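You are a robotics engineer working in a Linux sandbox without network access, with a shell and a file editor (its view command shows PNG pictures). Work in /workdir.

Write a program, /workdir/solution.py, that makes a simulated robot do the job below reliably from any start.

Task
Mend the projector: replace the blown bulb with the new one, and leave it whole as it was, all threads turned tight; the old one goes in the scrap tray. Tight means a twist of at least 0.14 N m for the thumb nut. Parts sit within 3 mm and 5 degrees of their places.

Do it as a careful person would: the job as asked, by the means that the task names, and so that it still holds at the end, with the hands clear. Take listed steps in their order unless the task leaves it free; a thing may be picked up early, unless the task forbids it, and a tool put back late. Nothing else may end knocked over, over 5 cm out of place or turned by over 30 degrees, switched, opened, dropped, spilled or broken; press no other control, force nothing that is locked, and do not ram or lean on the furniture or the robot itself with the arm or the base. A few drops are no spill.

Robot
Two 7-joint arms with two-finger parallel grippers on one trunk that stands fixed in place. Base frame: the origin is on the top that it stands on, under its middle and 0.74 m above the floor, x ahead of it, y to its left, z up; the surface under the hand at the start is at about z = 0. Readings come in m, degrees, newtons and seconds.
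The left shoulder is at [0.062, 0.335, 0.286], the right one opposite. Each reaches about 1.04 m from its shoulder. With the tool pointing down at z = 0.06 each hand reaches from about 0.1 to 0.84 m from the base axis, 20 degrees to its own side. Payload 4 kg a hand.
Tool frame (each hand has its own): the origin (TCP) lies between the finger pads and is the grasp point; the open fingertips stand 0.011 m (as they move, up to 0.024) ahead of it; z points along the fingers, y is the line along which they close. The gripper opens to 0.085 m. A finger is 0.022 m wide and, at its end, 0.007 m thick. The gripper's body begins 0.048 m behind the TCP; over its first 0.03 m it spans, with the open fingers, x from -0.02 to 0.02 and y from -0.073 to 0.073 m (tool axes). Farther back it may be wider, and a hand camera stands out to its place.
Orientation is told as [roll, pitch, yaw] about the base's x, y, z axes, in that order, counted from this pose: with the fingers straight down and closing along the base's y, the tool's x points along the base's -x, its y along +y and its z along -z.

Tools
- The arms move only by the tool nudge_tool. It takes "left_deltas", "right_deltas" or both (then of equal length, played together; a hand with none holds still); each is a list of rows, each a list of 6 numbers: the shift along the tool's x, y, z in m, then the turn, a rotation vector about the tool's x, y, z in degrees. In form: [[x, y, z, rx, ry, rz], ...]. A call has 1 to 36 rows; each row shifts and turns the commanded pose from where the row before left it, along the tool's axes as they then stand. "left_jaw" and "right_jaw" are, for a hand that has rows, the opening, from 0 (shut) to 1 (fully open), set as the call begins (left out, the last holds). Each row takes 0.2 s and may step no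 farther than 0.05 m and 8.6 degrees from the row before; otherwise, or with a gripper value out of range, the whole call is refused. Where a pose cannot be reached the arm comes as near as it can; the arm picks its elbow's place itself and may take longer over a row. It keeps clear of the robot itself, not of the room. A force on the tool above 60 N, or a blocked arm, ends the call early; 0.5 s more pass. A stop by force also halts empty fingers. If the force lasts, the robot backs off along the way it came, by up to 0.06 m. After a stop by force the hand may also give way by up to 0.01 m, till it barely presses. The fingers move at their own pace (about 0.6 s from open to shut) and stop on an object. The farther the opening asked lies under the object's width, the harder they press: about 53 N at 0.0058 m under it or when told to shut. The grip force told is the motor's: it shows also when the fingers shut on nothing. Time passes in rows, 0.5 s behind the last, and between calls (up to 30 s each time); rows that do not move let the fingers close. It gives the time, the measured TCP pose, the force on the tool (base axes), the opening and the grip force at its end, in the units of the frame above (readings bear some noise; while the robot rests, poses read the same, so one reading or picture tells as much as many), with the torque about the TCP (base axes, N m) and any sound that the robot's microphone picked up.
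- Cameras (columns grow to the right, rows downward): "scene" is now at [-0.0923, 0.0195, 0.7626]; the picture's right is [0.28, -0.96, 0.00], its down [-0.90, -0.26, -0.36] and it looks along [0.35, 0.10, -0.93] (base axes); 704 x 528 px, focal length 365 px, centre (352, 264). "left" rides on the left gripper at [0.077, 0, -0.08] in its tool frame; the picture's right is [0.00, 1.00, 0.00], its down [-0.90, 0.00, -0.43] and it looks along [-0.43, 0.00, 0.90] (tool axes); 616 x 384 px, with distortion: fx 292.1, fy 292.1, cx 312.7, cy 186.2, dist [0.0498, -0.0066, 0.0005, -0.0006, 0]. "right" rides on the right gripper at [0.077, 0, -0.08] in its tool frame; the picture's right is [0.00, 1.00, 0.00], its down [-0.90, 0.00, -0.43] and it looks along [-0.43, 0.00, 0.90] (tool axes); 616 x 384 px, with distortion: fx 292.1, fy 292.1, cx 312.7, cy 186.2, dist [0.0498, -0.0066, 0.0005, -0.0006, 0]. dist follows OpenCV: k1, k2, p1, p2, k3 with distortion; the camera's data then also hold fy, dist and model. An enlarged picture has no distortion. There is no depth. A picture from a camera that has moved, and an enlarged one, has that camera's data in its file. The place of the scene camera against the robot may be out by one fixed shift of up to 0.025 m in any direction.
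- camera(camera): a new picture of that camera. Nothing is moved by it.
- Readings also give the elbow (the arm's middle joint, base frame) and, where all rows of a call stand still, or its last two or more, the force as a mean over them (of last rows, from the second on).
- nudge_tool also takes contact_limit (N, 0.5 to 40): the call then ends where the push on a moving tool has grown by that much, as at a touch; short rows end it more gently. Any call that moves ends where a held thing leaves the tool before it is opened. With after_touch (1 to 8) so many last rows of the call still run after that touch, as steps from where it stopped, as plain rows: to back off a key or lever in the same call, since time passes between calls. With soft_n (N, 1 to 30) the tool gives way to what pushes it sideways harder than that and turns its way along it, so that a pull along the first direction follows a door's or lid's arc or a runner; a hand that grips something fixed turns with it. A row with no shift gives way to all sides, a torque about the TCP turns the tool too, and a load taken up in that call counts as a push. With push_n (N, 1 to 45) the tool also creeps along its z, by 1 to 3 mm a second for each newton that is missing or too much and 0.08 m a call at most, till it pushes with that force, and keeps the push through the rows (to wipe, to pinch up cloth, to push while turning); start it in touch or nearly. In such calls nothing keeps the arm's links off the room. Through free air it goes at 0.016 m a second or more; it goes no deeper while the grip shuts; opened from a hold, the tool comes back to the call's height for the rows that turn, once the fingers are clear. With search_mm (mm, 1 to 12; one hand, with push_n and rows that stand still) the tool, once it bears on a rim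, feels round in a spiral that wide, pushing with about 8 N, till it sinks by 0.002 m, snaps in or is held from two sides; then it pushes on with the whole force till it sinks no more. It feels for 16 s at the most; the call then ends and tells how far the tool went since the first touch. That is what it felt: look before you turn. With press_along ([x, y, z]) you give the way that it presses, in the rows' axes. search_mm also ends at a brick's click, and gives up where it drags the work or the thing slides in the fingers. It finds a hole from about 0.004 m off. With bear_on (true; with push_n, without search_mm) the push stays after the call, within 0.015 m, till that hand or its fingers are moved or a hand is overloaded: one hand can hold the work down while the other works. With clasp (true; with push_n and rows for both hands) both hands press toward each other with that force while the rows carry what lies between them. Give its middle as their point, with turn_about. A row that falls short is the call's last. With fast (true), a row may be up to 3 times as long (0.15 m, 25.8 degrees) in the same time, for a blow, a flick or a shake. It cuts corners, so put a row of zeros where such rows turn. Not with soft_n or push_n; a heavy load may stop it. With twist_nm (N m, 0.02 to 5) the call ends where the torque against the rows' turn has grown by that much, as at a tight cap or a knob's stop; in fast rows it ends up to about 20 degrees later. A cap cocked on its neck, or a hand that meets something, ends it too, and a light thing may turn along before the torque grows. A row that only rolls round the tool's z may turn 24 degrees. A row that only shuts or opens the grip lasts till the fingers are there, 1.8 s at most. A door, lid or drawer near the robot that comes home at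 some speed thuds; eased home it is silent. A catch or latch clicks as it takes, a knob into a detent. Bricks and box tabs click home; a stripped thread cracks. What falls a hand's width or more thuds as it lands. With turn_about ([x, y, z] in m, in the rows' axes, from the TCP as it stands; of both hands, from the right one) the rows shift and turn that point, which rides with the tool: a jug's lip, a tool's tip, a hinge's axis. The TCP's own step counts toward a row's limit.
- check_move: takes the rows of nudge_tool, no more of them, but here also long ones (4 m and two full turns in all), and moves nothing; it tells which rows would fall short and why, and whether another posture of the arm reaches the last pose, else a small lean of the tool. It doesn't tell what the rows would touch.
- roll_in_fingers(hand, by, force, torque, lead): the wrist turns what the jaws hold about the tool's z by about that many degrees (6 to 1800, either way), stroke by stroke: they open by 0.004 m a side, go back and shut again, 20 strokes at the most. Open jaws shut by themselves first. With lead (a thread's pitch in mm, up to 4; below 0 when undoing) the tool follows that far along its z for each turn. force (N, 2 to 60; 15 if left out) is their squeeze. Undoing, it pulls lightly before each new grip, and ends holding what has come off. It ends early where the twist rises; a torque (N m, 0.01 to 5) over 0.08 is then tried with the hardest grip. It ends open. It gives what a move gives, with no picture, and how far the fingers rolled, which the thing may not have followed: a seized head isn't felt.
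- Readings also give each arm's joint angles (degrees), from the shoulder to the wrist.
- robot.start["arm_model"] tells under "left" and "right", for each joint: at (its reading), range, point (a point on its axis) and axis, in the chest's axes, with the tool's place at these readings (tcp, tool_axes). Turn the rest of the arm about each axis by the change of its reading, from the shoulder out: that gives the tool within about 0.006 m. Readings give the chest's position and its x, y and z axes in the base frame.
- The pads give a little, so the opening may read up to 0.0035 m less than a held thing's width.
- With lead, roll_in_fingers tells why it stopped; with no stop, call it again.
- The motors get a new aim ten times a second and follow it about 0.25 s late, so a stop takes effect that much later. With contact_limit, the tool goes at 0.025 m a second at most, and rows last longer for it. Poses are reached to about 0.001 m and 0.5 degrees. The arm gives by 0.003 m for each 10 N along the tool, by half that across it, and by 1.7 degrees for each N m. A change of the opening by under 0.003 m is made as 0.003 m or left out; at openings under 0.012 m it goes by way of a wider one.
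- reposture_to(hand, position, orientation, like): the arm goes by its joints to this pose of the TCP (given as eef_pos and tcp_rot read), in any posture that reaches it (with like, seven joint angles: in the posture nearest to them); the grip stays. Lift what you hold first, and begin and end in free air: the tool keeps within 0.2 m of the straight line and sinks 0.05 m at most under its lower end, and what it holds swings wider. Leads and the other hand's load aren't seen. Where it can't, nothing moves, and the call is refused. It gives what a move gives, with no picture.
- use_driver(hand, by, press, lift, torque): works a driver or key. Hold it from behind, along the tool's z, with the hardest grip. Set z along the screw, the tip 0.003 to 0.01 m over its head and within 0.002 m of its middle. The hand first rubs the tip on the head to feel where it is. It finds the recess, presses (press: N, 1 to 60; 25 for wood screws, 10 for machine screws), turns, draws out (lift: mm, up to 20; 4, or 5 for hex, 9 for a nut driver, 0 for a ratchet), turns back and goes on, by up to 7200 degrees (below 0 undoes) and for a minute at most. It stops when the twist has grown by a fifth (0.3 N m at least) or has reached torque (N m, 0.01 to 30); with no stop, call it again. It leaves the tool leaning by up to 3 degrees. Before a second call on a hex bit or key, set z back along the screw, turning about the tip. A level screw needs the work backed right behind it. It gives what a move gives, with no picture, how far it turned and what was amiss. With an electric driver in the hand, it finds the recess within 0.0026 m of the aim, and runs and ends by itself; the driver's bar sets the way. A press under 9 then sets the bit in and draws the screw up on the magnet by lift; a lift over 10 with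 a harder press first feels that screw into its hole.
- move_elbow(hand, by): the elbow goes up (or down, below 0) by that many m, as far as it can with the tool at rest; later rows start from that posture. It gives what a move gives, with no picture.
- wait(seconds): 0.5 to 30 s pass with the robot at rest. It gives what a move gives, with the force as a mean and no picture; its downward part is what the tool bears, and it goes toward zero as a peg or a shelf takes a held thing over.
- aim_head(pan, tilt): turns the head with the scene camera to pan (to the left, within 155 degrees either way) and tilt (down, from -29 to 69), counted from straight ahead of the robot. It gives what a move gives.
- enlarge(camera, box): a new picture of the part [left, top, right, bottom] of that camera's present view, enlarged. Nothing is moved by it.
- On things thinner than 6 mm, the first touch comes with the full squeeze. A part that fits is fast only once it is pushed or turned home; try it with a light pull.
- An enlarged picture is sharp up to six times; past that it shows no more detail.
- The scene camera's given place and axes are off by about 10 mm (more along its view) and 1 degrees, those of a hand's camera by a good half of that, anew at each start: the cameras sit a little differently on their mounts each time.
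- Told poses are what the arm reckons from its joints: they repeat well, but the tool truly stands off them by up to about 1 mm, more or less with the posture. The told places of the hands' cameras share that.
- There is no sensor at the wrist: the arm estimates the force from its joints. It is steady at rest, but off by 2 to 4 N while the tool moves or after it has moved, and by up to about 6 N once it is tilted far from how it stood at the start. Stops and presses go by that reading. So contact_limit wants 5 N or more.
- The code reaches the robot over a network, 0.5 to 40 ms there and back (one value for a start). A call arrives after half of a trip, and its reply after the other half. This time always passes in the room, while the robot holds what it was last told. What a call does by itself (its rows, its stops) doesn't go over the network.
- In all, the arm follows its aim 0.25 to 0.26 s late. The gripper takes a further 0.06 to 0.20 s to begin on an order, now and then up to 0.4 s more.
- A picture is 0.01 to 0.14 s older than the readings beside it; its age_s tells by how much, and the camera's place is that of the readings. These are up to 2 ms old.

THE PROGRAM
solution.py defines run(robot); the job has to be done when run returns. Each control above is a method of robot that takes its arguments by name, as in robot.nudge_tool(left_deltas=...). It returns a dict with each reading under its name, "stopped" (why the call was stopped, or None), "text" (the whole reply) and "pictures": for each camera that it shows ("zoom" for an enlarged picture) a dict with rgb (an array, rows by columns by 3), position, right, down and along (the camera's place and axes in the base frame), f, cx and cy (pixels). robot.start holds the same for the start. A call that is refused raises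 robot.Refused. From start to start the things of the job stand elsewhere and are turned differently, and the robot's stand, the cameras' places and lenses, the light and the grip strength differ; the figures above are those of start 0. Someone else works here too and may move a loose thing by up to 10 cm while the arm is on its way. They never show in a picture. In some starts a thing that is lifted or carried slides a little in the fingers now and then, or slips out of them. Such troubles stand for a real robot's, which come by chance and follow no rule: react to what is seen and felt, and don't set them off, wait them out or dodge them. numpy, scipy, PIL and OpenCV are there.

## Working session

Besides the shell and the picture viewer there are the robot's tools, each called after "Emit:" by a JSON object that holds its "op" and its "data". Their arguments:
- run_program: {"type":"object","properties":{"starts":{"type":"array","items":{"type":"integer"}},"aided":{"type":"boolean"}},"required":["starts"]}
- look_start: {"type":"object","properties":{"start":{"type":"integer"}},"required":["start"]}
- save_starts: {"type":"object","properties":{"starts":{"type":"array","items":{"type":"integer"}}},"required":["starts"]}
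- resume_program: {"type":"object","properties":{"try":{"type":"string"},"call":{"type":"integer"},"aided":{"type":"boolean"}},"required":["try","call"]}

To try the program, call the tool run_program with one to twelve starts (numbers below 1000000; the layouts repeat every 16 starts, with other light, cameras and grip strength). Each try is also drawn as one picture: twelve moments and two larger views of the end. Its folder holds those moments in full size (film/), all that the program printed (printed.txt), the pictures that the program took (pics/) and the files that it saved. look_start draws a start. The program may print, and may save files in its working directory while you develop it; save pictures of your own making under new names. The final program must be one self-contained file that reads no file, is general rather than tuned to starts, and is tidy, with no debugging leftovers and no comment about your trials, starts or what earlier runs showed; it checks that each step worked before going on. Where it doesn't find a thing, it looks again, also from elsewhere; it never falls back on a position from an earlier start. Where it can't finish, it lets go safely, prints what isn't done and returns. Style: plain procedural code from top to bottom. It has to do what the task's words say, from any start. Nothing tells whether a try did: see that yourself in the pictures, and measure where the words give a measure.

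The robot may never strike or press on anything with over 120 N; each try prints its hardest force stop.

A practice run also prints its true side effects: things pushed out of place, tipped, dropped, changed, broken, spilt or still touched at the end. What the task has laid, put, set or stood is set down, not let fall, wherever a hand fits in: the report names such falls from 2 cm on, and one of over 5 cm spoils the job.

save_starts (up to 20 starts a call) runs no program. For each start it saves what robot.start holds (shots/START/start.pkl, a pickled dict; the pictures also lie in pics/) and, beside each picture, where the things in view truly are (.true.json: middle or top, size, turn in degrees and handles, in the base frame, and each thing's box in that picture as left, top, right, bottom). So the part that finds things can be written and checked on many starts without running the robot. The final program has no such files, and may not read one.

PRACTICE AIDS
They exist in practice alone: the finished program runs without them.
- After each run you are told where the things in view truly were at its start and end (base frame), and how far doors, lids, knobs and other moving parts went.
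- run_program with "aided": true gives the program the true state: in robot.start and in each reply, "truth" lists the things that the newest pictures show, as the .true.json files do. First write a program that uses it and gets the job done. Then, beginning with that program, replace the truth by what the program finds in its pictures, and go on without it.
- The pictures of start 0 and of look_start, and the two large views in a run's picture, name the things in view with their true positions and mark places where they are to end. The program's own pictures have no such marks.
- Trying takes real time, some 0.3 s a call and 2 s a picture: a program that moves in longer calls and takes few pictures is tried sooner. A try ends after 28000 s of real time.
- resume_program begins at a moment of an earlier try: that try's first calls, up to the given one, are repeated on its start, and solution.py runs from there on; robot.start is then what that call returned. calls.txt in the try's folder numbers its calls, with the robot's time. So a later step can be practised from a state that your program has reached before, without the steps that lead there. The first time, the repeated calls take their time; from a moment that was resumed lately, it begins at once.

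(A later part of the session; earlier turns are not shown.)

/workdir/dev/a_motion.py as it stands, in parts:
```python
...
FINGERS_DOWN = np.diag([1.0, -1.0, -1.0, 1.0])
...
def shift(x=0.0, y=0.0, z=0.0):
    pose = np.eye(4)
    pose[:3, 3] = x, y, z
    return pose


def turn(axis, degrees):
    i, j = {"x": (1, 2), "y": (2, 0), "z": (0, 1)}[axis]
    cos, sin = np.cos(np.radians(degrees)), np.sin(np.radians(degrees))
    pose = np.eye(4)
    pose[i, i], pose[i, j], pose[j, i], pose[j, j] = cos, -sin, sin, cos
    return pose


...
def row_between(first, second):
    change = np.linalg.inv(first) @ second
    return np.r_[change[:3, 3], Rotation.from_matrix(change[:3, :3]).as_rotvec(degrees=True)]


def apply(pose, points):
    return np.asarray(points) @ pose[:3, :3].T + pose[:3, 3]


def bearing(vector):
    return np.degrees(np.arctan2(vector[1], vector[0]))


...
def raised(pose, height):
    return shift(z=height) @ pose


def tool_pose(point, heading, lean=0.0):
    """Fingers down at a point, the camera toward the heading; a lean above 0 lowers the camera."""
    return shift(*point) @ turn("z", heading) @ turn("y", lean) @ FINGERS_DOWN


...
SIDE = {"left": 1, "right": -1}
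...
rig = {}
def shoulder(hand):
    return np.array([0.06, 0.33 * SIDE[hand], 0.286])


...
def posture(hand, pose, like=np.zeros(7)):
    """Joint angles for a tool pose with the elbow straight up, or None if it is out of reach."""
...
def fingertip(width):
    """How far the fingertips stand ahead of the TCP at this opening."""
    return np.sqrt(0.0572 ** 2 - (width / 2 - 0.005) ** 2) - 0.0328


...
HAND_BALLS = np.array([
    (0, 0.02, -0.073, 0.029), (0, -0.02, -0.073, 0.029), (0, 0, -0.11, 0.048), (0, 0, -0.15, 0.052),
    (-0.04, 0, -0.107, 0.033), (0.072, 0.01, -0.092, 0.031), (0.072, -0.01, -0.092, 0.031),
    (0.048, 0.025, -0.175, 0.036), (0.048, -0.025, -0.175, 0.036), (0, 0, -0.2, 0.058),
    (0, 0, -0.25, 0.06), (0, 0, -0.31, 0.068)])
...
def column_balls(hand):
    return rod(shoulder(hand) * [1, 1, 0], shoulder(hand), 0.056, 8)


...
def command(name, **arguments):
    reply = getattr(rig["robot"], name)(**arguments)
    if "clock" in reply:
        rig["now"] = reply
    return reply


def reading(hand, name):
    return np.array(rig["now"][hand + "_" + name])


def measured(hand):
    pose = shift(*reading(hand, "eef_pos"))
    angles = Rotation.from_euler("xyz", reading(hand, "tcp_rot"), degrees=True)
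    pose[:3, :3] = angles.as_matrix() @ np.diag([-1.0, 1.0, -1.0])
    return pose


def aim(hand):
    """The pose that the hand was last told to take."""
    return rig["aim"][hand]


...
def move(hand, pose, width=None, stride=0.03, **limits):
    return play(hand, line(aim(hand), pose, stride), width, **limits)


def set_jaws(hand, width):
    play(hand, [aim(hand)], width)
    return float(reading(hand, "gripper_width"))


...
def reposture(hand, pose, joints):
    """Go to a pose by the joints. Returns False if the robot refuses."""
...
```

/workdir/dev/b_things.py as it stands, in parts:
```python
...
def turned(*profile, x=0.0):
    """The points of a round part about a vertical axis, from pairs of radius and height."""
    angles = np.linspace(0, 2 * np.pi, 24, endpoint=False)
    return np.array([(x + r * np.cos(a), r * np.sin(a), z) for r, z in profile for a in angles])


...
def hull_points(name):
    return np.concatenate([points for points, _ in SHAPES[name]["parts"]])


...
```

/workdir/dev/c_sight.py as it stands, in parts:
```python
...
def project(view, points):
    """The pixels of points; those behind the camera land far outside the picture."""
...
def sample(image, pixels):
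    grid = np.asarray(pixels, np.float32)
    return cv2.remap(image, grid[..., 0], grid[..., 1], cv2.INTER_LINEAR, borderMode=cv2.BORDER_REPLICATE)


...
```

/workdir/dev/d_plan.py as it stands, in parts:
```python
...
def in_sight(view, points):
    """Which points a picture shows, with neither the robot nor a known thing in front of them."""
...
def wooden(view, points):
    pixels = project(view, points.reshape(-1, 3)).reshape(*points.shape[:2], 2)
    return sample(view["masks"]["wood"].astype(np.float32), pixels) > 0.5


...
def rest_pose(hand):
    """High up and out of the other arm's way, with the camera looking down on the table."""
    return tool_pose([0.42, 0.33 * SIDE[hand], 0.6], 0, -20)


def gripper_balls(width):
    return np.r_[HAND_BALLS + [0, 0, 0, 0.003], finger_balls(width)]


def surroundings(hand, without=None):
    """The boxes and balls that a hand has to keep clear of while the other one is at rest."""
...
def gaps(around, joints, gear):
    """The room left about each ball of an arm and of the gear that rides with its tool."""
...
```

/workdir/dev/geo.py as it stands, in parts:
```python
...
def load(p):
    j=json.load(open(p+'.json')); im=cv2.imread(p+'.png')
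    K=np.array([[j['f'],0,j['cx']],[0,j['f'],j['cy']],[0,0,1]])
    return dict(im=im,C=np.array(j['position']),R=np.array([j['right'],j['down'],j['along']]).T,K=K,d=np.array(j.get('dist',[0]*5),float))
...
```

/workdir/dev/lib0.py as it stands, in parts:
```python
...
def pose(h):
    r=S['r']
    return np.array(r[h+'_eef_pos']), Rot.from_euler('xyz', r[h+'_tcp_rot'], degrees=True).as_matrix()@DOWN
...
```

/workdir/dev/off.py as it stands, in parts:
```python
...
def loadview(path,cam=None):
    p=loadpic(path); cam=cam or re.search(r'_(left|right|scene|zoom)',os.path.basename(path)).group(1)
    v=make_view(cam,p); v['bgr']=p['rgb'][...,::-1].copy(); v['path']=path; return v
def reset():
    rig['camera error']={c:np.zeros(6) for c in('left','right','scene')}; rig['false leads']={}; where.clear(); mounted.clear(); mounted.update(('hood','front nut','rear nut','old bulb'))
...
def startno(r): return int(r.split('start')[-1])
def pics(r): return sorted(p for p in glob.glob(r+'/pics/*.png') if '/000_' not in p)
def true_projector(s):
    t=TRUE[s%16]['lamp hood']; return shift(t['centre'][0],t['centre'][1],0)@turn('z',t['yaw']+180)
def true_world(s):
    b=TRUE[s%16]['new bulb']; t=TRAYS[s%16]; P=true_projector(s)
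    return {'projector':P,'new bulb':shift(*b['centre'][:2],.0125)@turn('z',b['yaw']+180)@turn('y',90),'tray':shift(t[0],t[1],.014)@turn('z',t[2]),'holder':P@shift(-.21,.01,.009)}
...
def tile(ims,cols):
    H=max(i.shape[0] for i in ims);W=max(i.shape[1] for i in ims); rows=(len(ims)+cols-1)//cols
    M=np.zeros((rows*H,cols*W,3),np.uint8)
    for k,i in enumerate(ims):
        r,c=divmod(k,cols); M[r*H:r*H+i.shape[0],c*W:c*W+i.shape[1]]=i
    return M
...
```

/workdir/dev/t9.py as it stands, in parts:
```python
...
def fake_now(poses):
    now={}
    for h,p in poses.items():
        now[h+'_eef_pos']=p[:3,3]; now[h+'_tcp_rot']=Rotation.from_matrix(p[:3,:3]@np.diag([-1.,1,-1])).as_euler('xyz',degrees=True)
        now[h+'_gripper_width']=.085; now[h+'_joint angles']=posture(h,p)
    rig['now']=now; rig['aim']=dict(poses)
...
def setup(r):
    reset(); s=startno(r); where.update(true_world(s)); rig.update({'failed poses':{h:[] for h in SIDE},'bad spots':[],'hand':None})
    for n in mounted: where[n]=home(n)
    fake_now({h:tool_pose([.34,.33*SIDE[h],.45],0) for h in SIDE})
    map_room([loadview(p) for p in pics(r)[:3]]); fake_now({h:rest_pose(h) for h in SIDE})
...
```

View /workdir/pics/t9.png

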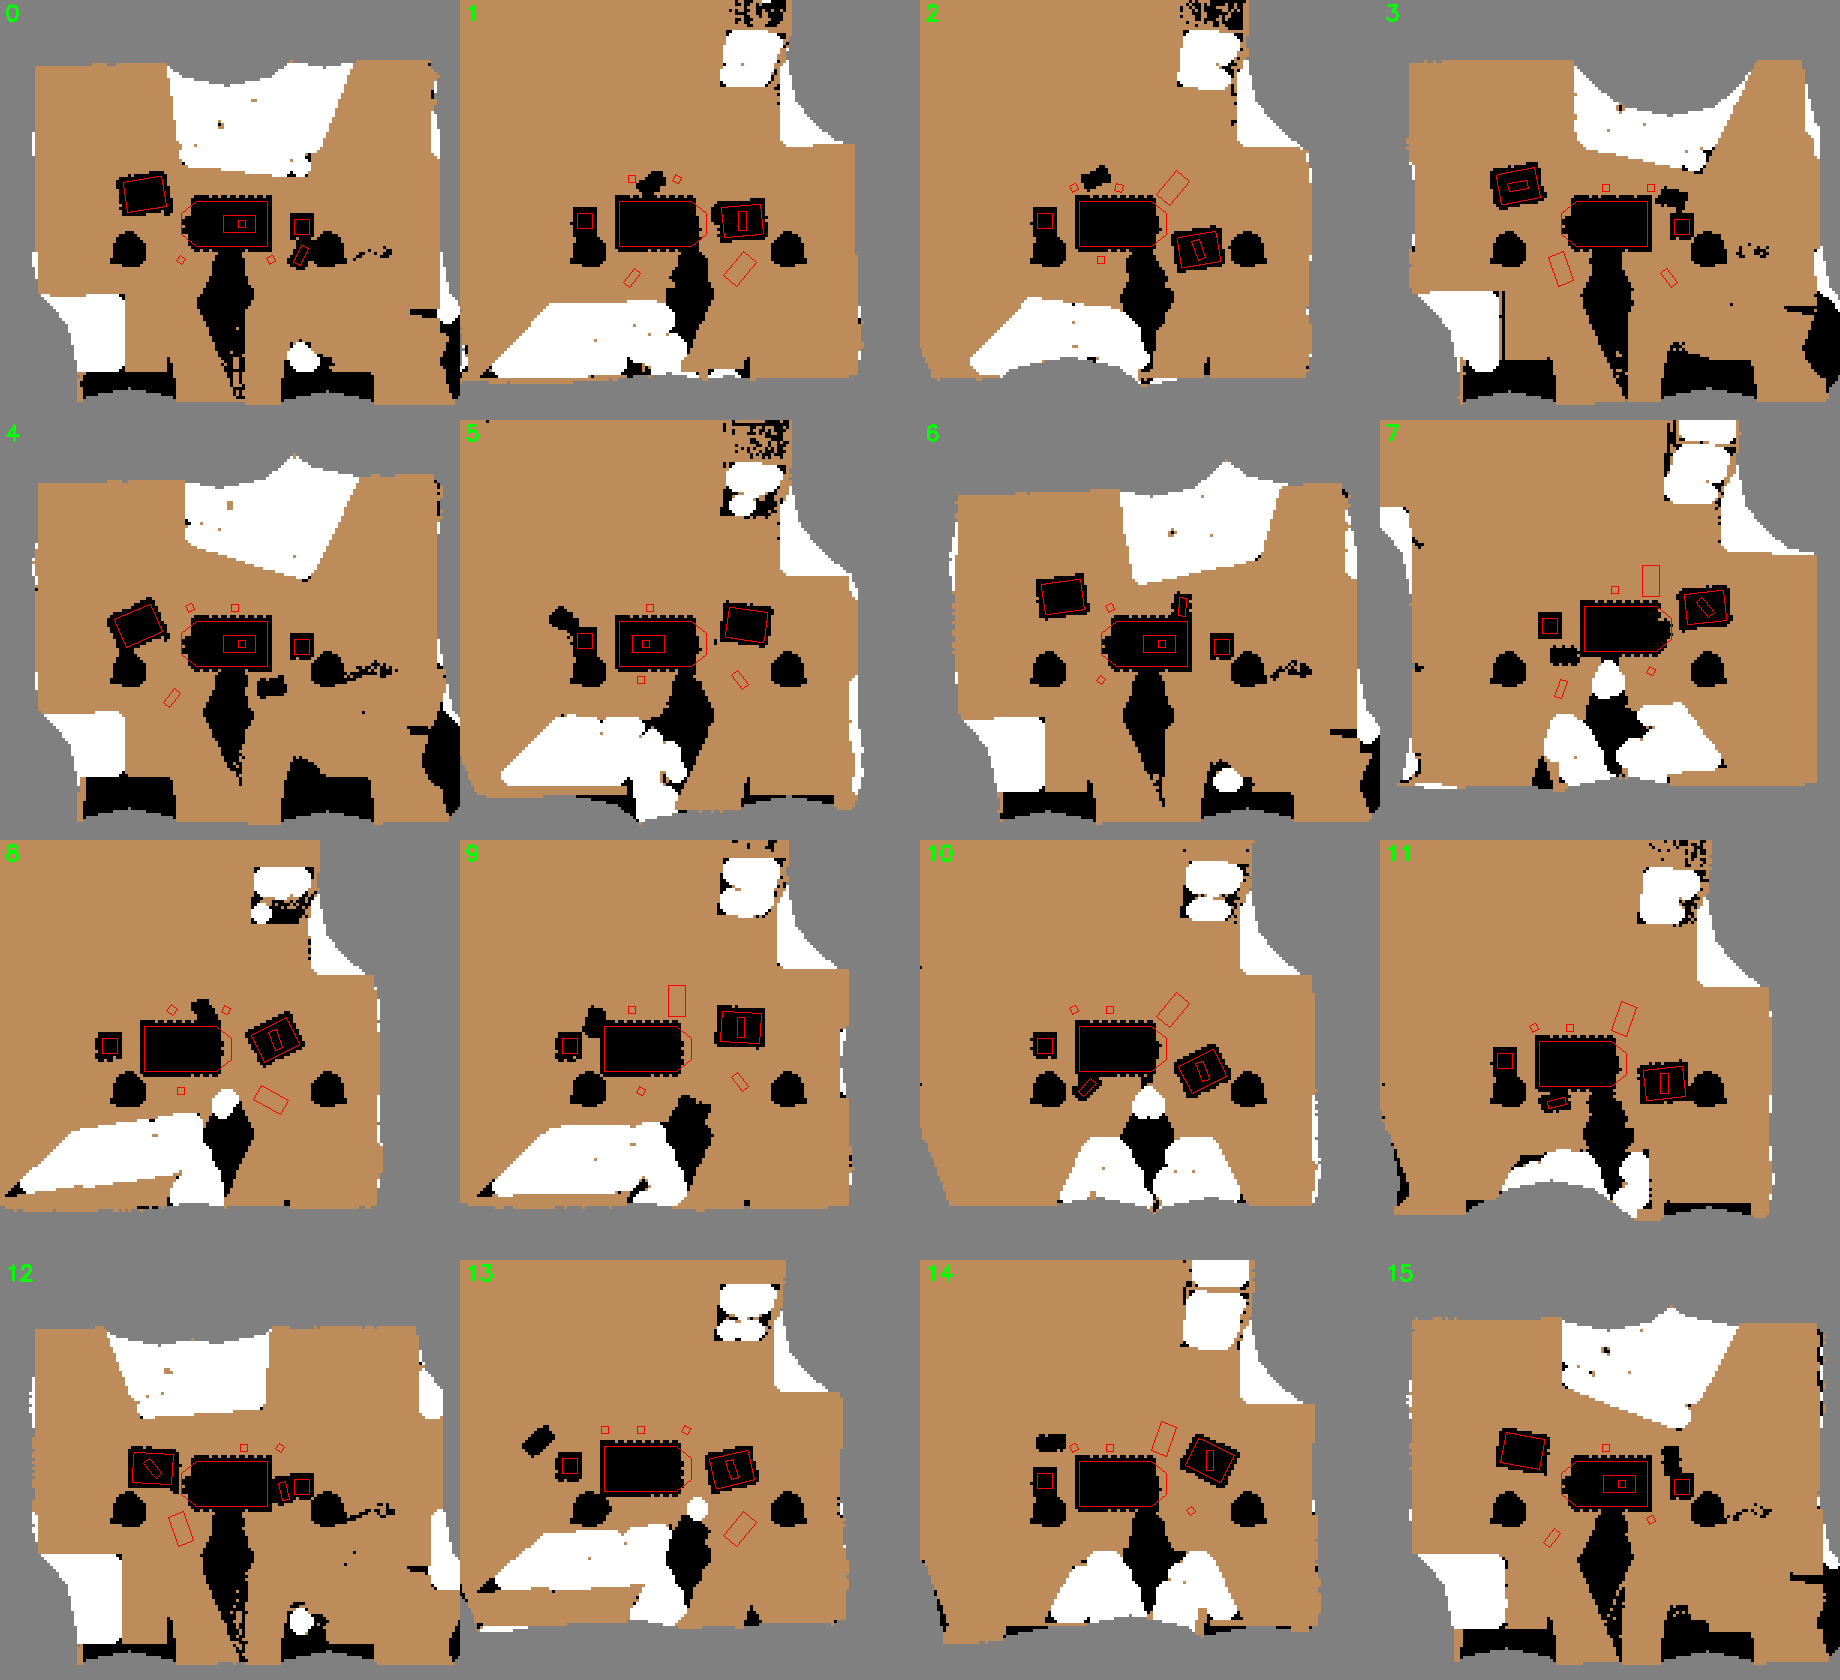

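```bash
cd /workdir && cat > dev/t10.py <<'E'
__name__='x'; exec(open('/workdir/dev/t9.py').read())
for r in RUNS:
    setup(r); fake_now({h:tool_pose([.34,.33*SIDE[h],.45],0) for h in SIDE}); V=[loadview(p) for p in pics(r)[:3]]
    feet=np.r_[apply(where['projector'],hull_points('projector')),[shoulder('left'),shoulder('right'),where['tray'][:3,3]]][:,:2]
    s='%2d'%(startno(r)%16)
    for v in V:
        ok=in_sight(v,CELLS.reshape(-1,3)).reshape(MAP_SIZE)&wooden(v,CELLS)&(np.hypot(CELLS[...,0]-.2,CELLS[...,1])<.7)
        ok=cv2.erode(ok.astype(np.uint8),np.ones((5,5)))>0
        L=sample(v['light'],project(v,CELLS.reshape(-1,3)).reshape(*MAP_SIZE,2))
        gx,gy=[cv2.Sobel(L,cv2.CV_32F,a,b,ksize=3)/4 for a,b in((0,1),(1,0))]
        P=CELLS[ok][:,:2]; G=np.c_[gx[ok],gy[ok]]; out=[]
        for a in range(0,360,2):
            n=np.array([np.cos(np.radians(a)),np.sin(np.radians(a))]); d=np.round((P@n-(feet@n).max())/CELL).astype(int); m=d>0
            if not m.any(): continue
            cnt=np.bincount(d[m]); sm=np.bincount(d[m],G[m]@n)/np.maximum(cnt,40)
            for k in np.flatnonzero(abs(sm)>.03): out.append((abs(sm[k]),a,(feet@n).max()+k*CELL))
        edge=-.09 if true_projector(startno(r))[1,3]<-.02 else true_projector(startno(r))[0,3]+.23
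        a0=180 if edge<0 else 0
        t=[o for o in out if abs((o[1]-a0+180)%360-180)<=2 and abs(o[2]-abs(edge))<.05]
        # false: lines that cut the table corners
        cs=np.array([(x,y) for x in((-.03,.55) if edge<0 else(-.1,edge-.05)) for y in(-.4,.45)])
        f=[o for o in out if (cs@[np.cos(np.radians(o[1])),np.sin(np.radians(o[1]))]).max()>o[2]]
        s+=' | true %.2f %3d %.2f'%max(t,default=(0,0,0))+' false %.2f %3d %.2f'%max(f,default=(0,0,0))
    print(s)
for s in range(16): b=true_world(s)['new bulb']; print(s,b[:2,3],round(bearing(b[:3,2])),apply(np.linalg.inv(true_projector(s)),b[:3,3])[:2],round(bearing((np.linalg.inv(true_projector(s))@b)[:3,2])))
E
python3 dev/t10.py
```

```text
 0 | true 0.13 180 0.09 false 0.12 286 0.36 | true 0.06 182 0.13 false 0.13   0 0.35 | true 0.03 180 0.06 false 0.15 290 0.37
 1 | true 0.07   2 0.39 false 0.10 172 0.02 | true 0.14   0 0.40 false 0.10   0 0.24 | true 0.08   2 0.38 false 0.10   0 0.32
 2 | true 0.08   0 0.40 false 0.10 170 0.02 | true 0.09   0 0.39 false 0.09 114 0.32 | true 0.08   2 0.39 false 0.09   2 0.30
 3 | true 0.10 182 0.08 false 0.14 282 0.36 | true 0.06 180 0.09 false 0.14   0 0.29 | true 0.04 178 0.11 false 0.16 296 0.39
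 4 | true 0.12 180 0.08 false 0.16 284 0.37 | true 0.05 182 0.12 false 0.15   0 0.35 | true 0.04 178 0.11 false 0.16 292 0.37
 5 | true 0.08   0 0.38 false 0.13 174 0.02 | true 0.15   0 0.40 false 0.08 108 0.39 | true 0.08   0 0.38 false 0.12 312 0.33
 6 | true 0.10 182 0.10 false 0.16 292 0.37 | true 0.05 182 0.11 false 0.12 126 0.30 | true 0.03 180 0.06 false 0.19 290 0.37
 7 | true 0.08   2 0.46 false 0.12 116 0.34 | true 0.13   2 0.45 false 0.10   0 0.28 | true 0.05 358 0.38 false 0.09 182 0.01
 8 | true 0.09   2 0.43 false 0.10 178 -0.03 | true 0.15   0 0.45 false 0.10   0 0.29 | true 0.06   0 0.40 false 0.10   2 0.34
 9 | true 0.09   2 0.46 false 0.08 182 -0.01 | true 0.13   2 0.46 false 0.09 182 -0.01 | true 0.06   0 0.41 false 0.09   0 0.36
10 | true 0.08   0 0.44 false 0.12 118 0.32 | true 0.13   0 0.44 false 0.07   0 0.28 | true 0.06 358 0.45 false 0.09   0 0.36
11 | true 0.08   0 0.33 false 0.10 124 0.32 | true 0.12   2 0.41 false 0.09 112 0.33 | true 0.11   0 0.38 false 0.09   0 0.31
12 | true 0.10 182 0.08 false 0.21  92 0.34 | true 0.05 180 0.09 false 0.12 340 0.29 | true 0.03 182 0.13 false 0.19 288 0.37
13 | true 0.09   2 0.44 false 0.09 176 0.11 | true 0.14   0 0.44 false 0.07 358 0.39 | true 0.05   0 0.41 false 0.09   0 0.36
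14 | true 0.09   2 0.41 false 0.11 174 0.00 | true 0.10   0 0.39 false 0.09 114 0.32 | true 0.09   2 0.38 false 0.11 306 0.36
15 | true 0.11 180 0.10 false 0.13 296 0.39 | true 0.06 178 0.13 false 0.17   0 0.36 | true 0.04 182 0.13 false 0.17 290 0.37
0 [ 0.045 -0.24 ] -25 [-0.205  0.105] -115
1 [0.283 0.121] 126 [0.014 0.133] -144
2 [0.3   0.177] -66 [-0.042  0.15 ] 24
3 [ 0.234 -0.215] 76 [-0.18  -0.084] -14
4 [ 0.004 -0.144] -80 [-0.109  0.146] -170
5 [0.229 0.41 ] -129 [-0.275  0.079] -39
6 [ 0.273 -0.112] -3 [-0.077 -0.123] -93
7 [0.109 0.146] -90 [-0.161 -0.091] 0
8 [0.319 0.08 ] 33 [0.105 0.119] 123
9 [0.29  0.315] 167 [-0.13  0.09] -103
10 [0.071 0.206] 136 [-0.071 -0.129] -134
11 [0.019 0.174] -77 [-0.039 -0.131] 13
12 [ 0.126 -0.183] -167 [-0.148  0.024] 103
13 [0.295 0.493] 131 [-0.308  0.095] -139
14 [0.286 0.324] 97 [-0.189  0.136] -173
15 [ 0.224 -0.21 ] -175 [-0.175 -0.074] 95
```

```bash
cd /workdir && cat > dev/t11.py <<'E'
__name__='x'; exec(open('/workdir/dev/t9.py').read())
def mingap(ar,tool,gear):
    g=9; who=None
    for h in(0,.03,.06):
        q=posture(ar['hand'],raised(tool,h))
        if q is None: return -9,None
        G=gaps(ar,q,gear); G[len(HAND_BALLS):len(HAND_BALLS)+8]+=0.004
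        if G.min()<g: g=G.min(); who=int(G.argmin())
    return g,who
for r in RUNS:
    s=startno(r)%16
    if s not in(0,4,5,6,7,9,10,11,12,15): continue
    setup(r); name='new bulb'; pose=where[name]; res={}
    for hand in SIDE:
        ar=surroundings(hand,name)
        for way,lean,roll in itertools.product((1,-1),range(-60,61,15),(0,10,-10,20,-20)):
            tip=fingertip(.025); sin,cos=np.sin(np.radians(lean)),np.cos(np.radians(lean))
            op=.036
            past=(.0095-.011*abs(sin)*np.cos(np.radians(roll))-(op/2+.007)*abs(np.sin(np.radians(roll))))/cos/np.cos(np.radians(roll))
            if past<-.001: continue
            t=shift(*apply(pose,[0,0,.007-.011*way*sin]))@turn('z',bearing(way*pose[:3,2]))@turn('x',roll)@turn('y',lean)@FINGERS_DOWN@shift(z=past-tip)
            res.setdefault('side' if roll==0 else 'roll',[]).append((*mingap(ar,t,gripper_balls(op)),hand,way,lean,roll))
        for way,lean in itertools.product((1,-1),range(-60,61,15)):
            tip=fingertip(.06); sin,cos=np.sin(np.radians(lean)),np.cos(np.radians(lean)); past=(.0095-.011*abs(sin))/cos
            t=tool_pose(pose[:3,3],bearing(pose[:3,2])+90*way,lean)@shift(z=past-tip)
            res.setdefault('end',[]).append((*mingap(ar,t,gripper_balls(.072)),hand,way,lean))
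    print(s)
    for k,v in res.items(): print('   ',k,[(round(a[0]*1e3),)+a[1:] for a in sorted(v,key=lambda a:-a[0])[:4]])
E
python3 dev/t11.py
```

```text
0
    side [(-22, 39, 'left', -1, 15, 0), (-50, 7, 'left', 1, -15, 0), (-54, 51, 'left', 1, -30, 0), (-54, 51, 'left', -1, 30, 0)]
    roll [(-15, 31, 'left', -1, 15, 10), (-16, 40, 'left', 1, 0, -20), (-16, 43, 'left', -1, 0, 20), (-21, 7, 'left', 1, -15, -10)]
    end [(-19, 4, 'left', 1, 15), (-24, 6, 'left', -1, -30), (-33, 6, 'left', 1, 30), (-35, 9, 'left', 1, 45)]
4
    side [(6, 52, 'left', 1, 0, 0), (3, 5, 'left', -1, 0, 0), (-30, 11, 'right', -1, 15, 0), (-31, 54, 'left', 1, -15, 0)]
    roll [(-4, 39, 'left', 1, 0, -10), (-4, 36, 'left', -1, 0, 10), (-5, 37, 'right', 1, -15, -10), (-5, 37, 'left', 1, -15, -10)]
    end [(4, 52, 'left', -1, 0), (-1, 4, 'left', -1, -15), (-4, 6, 'left', 1, 0), (-23, 4, 'left', -1, -30)]
5
    side [(8, 12, 'left', -1, 45, 0), (8, 12, 'left', -1, 30, 0), (-26, 5, 'left', -1, 60, 0), (-37, 11, 'right', 1, 15, 0)]
    roll [(8, 15, 'left', 1, -30, -10), (8, 12, 'left', -1, 30, 10), (8, 13, 'left', -1, 30, -10), (8, 14, 'left', 1, -30, 10)]
    end [(10, 12, 'right', 1, 30), (10, 15, 'left', -1, -30), (10, 14, 'right', -1, -30), (10, 12, 'left', 1, 30)]
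6
    side [(0, 4, 'left', 1, -15, 0), (0, 4, 'right', 1, -15, 0), (-6, 5, 'left', -1, 0, 0), (-6, 5, 'right', -1, 0, 0)]
    roll [(8, 14, 'left', 1, -15, 10), (7, 13, 'left', -1, 0, -20), (4, 5, 'right', -1, 0, -10), (4, 5, 'left', -1, 0, -10)]
    end [(-11, 29, 'left', 1, -30), (-11, 30, 'left', -1, 30), (-15, 37, 'left', 1, -15), (-15, 38, 'left', -1, 15)]
7
    side [(7, 12, 'right', -1, 0, 0), (-7, 10, 'right', -1, -15, 0), (-17, 7, 'left', 1, 15, 0), (-17, 7, 'right', 1, 15, 0)]
    roll [(8, 14, 'right', -1, -15, 10), (8, 14, 'left', -1, -15, 10), (7, 12, 'right', -1, 0, 20), (7, 14, 'right', -1, 0, 10)]
    end [(10, 15, 'right', 1, -15), (10, 13, 'right', -1, 15), (-2, 36, 'right', 1, 0), (-2, 39, 'right', -1, 0)]
9
    side [(4, 26, 'left', -1, 45, 0), (0, 26, 'left', -1, 30, 0), (-10, 29, 'right', 1, -15, 0), (-10, 30, 'right', -1, 15, 0)]
    roll [(4, 30, 'left', -1, 0, -20), (4, 29, 'left', 1, 0, 20), (4, 29, 'left', 1, -30, 10), (4, 30, 'left', -1, 30, -10)]
    end [(10, 13, 'left', -1, 30), (10, 15, 'left', 1, -30), (10, 12, 'left', -1, 15), (10, 15, 'left', 1, -15)]
10
    side [(-13, 5, 'right', -1, 15, 0), (-16, 38, 'right', 1, -30, 0), (-19, 5, 'right', 1, -15, 0), (-31, 11, 'right', -1, 0, 0)]
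    roll [(7, 43, 'right', -1, 0, 10), (2, 5, 'right', 1, -15, -10), (-9, 4, 'right', 1, -30, -10), (-9, 4, 'left', 1, -30, -10)]
    end [(3, 31, 'right', 1, 15), (-9, 6, 'right', -1, -15), (-23, 11, 'left', -1, -30), (-23, 11, 'left', 1, 30)]
11
    side [(-9, 38, 'right', -1, 0, 0), (-12, 38, 'right', -1, -15, 0), (-12, 37, 'right', 1, 15, 0), (-16, 38, 'right', -1, -30, 0)]
    roll [(-16, 36, 'left', -1, -30, 10), (-16, 37, 'right', 1, 0, -10), (-16, 37, 'right', 1, 0, -20), (-16, 37, 'right', 1, 15, -10)]
    end [(9, 13, 'right', -1, 0), (-6, 5, 'right', 1, 0), (-8, 11, 'right', -1, -15), (-30, 5, 'right', 1, 15)]
12
    side [(-8, 38, 'left', 1, 0, 0), (-8, 37, 'left', -1, 0, 0), (-12, 38, 'left', 1, -15, 0), (-12, 37, 'left', -1, 15, 0)]
    roll [(6, 37, 'left', -1, 15, 10), (-2, 38, 'right', 1, -30, -10), (-2, 38, 'left', 1, -30, -10), (-3, 8, 'left', 1, -15, -10)]
    end [(-6, 4, 'left', 1, -15), (-7, 7, 'left', 1, 0), (-27, 6, 'left', -1, 15), (-32, 3, 'right', 1, -30)]
15
    side [(7, 12, 'left', 1, 0, 0), (7, 13, 'left', -1, 0, 0), (-8, 11, 'left', 1, -15, 0), (-8, 11, 'right', 1, -15, 0)]
    roll [(7, 12, 'left', -1, 0, 20), (7, 15, 'left', 1, 0, -10), (7, 12, 'left', -1, 0, 10), (6, 8, 'left', 1, 0, -20)]
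    end [(10, 13, 'left', 1, 15), (9, 13, 'left', 1, 0), (4, 4, 'left', 1, -15), (3, 5, 'left', -1, 0)]
```

```bash
cd /workdir && cat runs/013_start16/calls.txt | cut -c1-150 | head -40; cat > dev/t12.py <<'E'
__name__='x'; exec(open('/workdir/dev/t9.py').read())
cal=pickle.load(open('dev/cal.pkl','rb')); cal={os.path.basename(k):v for k,v in cal.items()}
ims=[]
for rn,idx in(('013_start16',(2,8)),('013_start16',(3,4)),('013_start26',(4,8))):
    r='/workdir/runs/'+rn; reset(); cam,x=cal[rn]; rig['camera error'][cam]=x[:6]
    for i in idx:
        if i>=len(pics(r)): continue
        v=loadview(pics(r)[i]); im=cv2.resize(v['bgr'],None,fx=1.4,fy=1.4)
        for h in SIDE:
            for rad,col in((.046,(0,255,0)),(.056,(0,0,255))):
              for z in(0,.1,.2):
                p=project(v,turned((rad,z))+shoulder(h)*[1,1,0])*1.4
                if np.abs(p).max()<1500: cv2.polylines(im,[p.astype(np.int32)],True,col,1)
        ims.append(im)
cv2.imwrite('pics/t12.png',tile(ims,2))
E
python3 dev/t12.py
```

```text
1 7.9 s reposture_to
2 15.7 s reposture_to
3 16.8 s aim_head
4 16.8 s camera
5 16.8 s camera
6 16.9 s camera
7 18.2 s nudge_tool
8 24.9 s reposture_to
9 26.3 s nudge_tool
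10 26.3 s camera
11 28.9 s nudge_tool
12 28.9 s camera
13 31.4 s nudge_tool
14 31.4 s camera
15 32.6 s nudge_tool
16 32.6 s camera
17 36.2 s nudge_tool
18 36.2 s camera
19 37.8 s nudge_tool
20 42.5 s reposture_to
21 43.2 s nudge_tool
```

View /workdir/pics/t12.png

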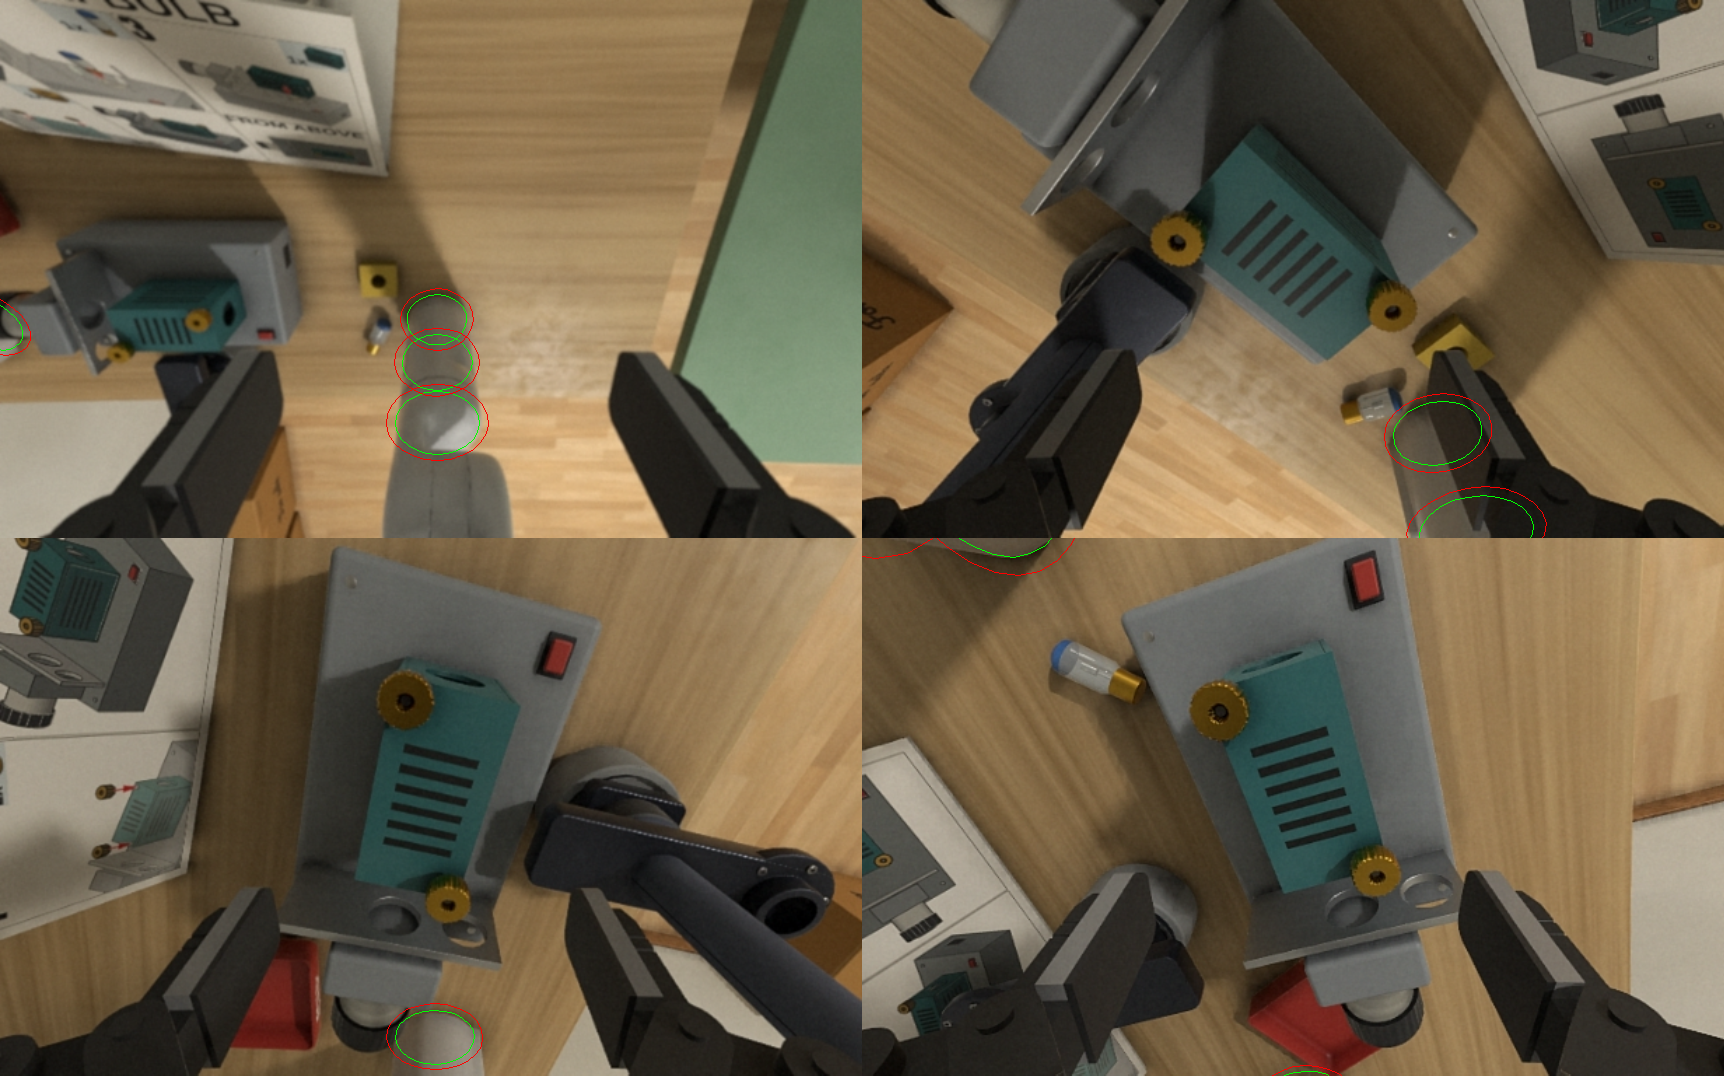

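```bash
cd /workdir && sed -i 's/shoulder(hand), 0.056, 8)/shoulder(hand), 0.049, 13)/' dev/a_motion.py && cat > dev/x_collect2.py <<'E'
def run(robot):
    rig.update(robot=robot, now=robot.start)
    rig['aim'] = {h: measured(h) for h in SIDE}
    rig['camera error']={c:np.zeros(6) for c in('left','right','scene')}
    for h in SIDE:
        p = shift(-0.05) @ rest_pose(h)
        print(reposture(h, p, posture(h, p)))
    command('aim_head', pan=0, tilt=69)
    for h in SIDE:
        command('camera', camera=h)
        move(h, rest_pose(h))
        print(h, reading(h,'joint angles'), posture(h,rest_pose(h)).round(1))
    for c in ('scene', 'left', 'right'):
        r = command('camera', camera=c)
    if abs(robot.start['left_eef_pos'][0]-0.3561)<0.001:
        h='left'; set_jaws(h,0.036)
        p=tool_pose([0.12,-0.13,0.32],-90); print(reposture(h,p,posture(h,p)))
        def test(tag,a,d,n=34):
            rows=[row_between(aim(h),raised(a,0.3-a[2,3])).tolist(), row_between(raised(a,0.3-a[2,3]),a).tolist()]+[row_between(a,shift(*d)@a).tolist()]*n
            r=robot.check_move(left_deltas=rows); print('TEST',tag,a[:3,3],d,r['text'])
        for z in (0.028,0.2):
            for hd in (0,90,-90):
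                test('column z%s h%s'%(z,hd),tool_pose([0.06,-0.14,z],hd),(0,-0.004,0))
        for hd in (0,-90,180): test('mast h%s'%hd,tool_pose([0.2,0,0.2],hd),(-0.005,0,0))
        for hd in (0,-90,90): test('mastside h%s'%hd,tool_pose([0.0,0.19,0.03],hd),(0,-0.005,0))
E
cat dev/a_motion.py dev/b_things.py dev/c_sight.py dev/d_plan.py dev/x_collect2.py > solution.py
```

```text
(no output)
```

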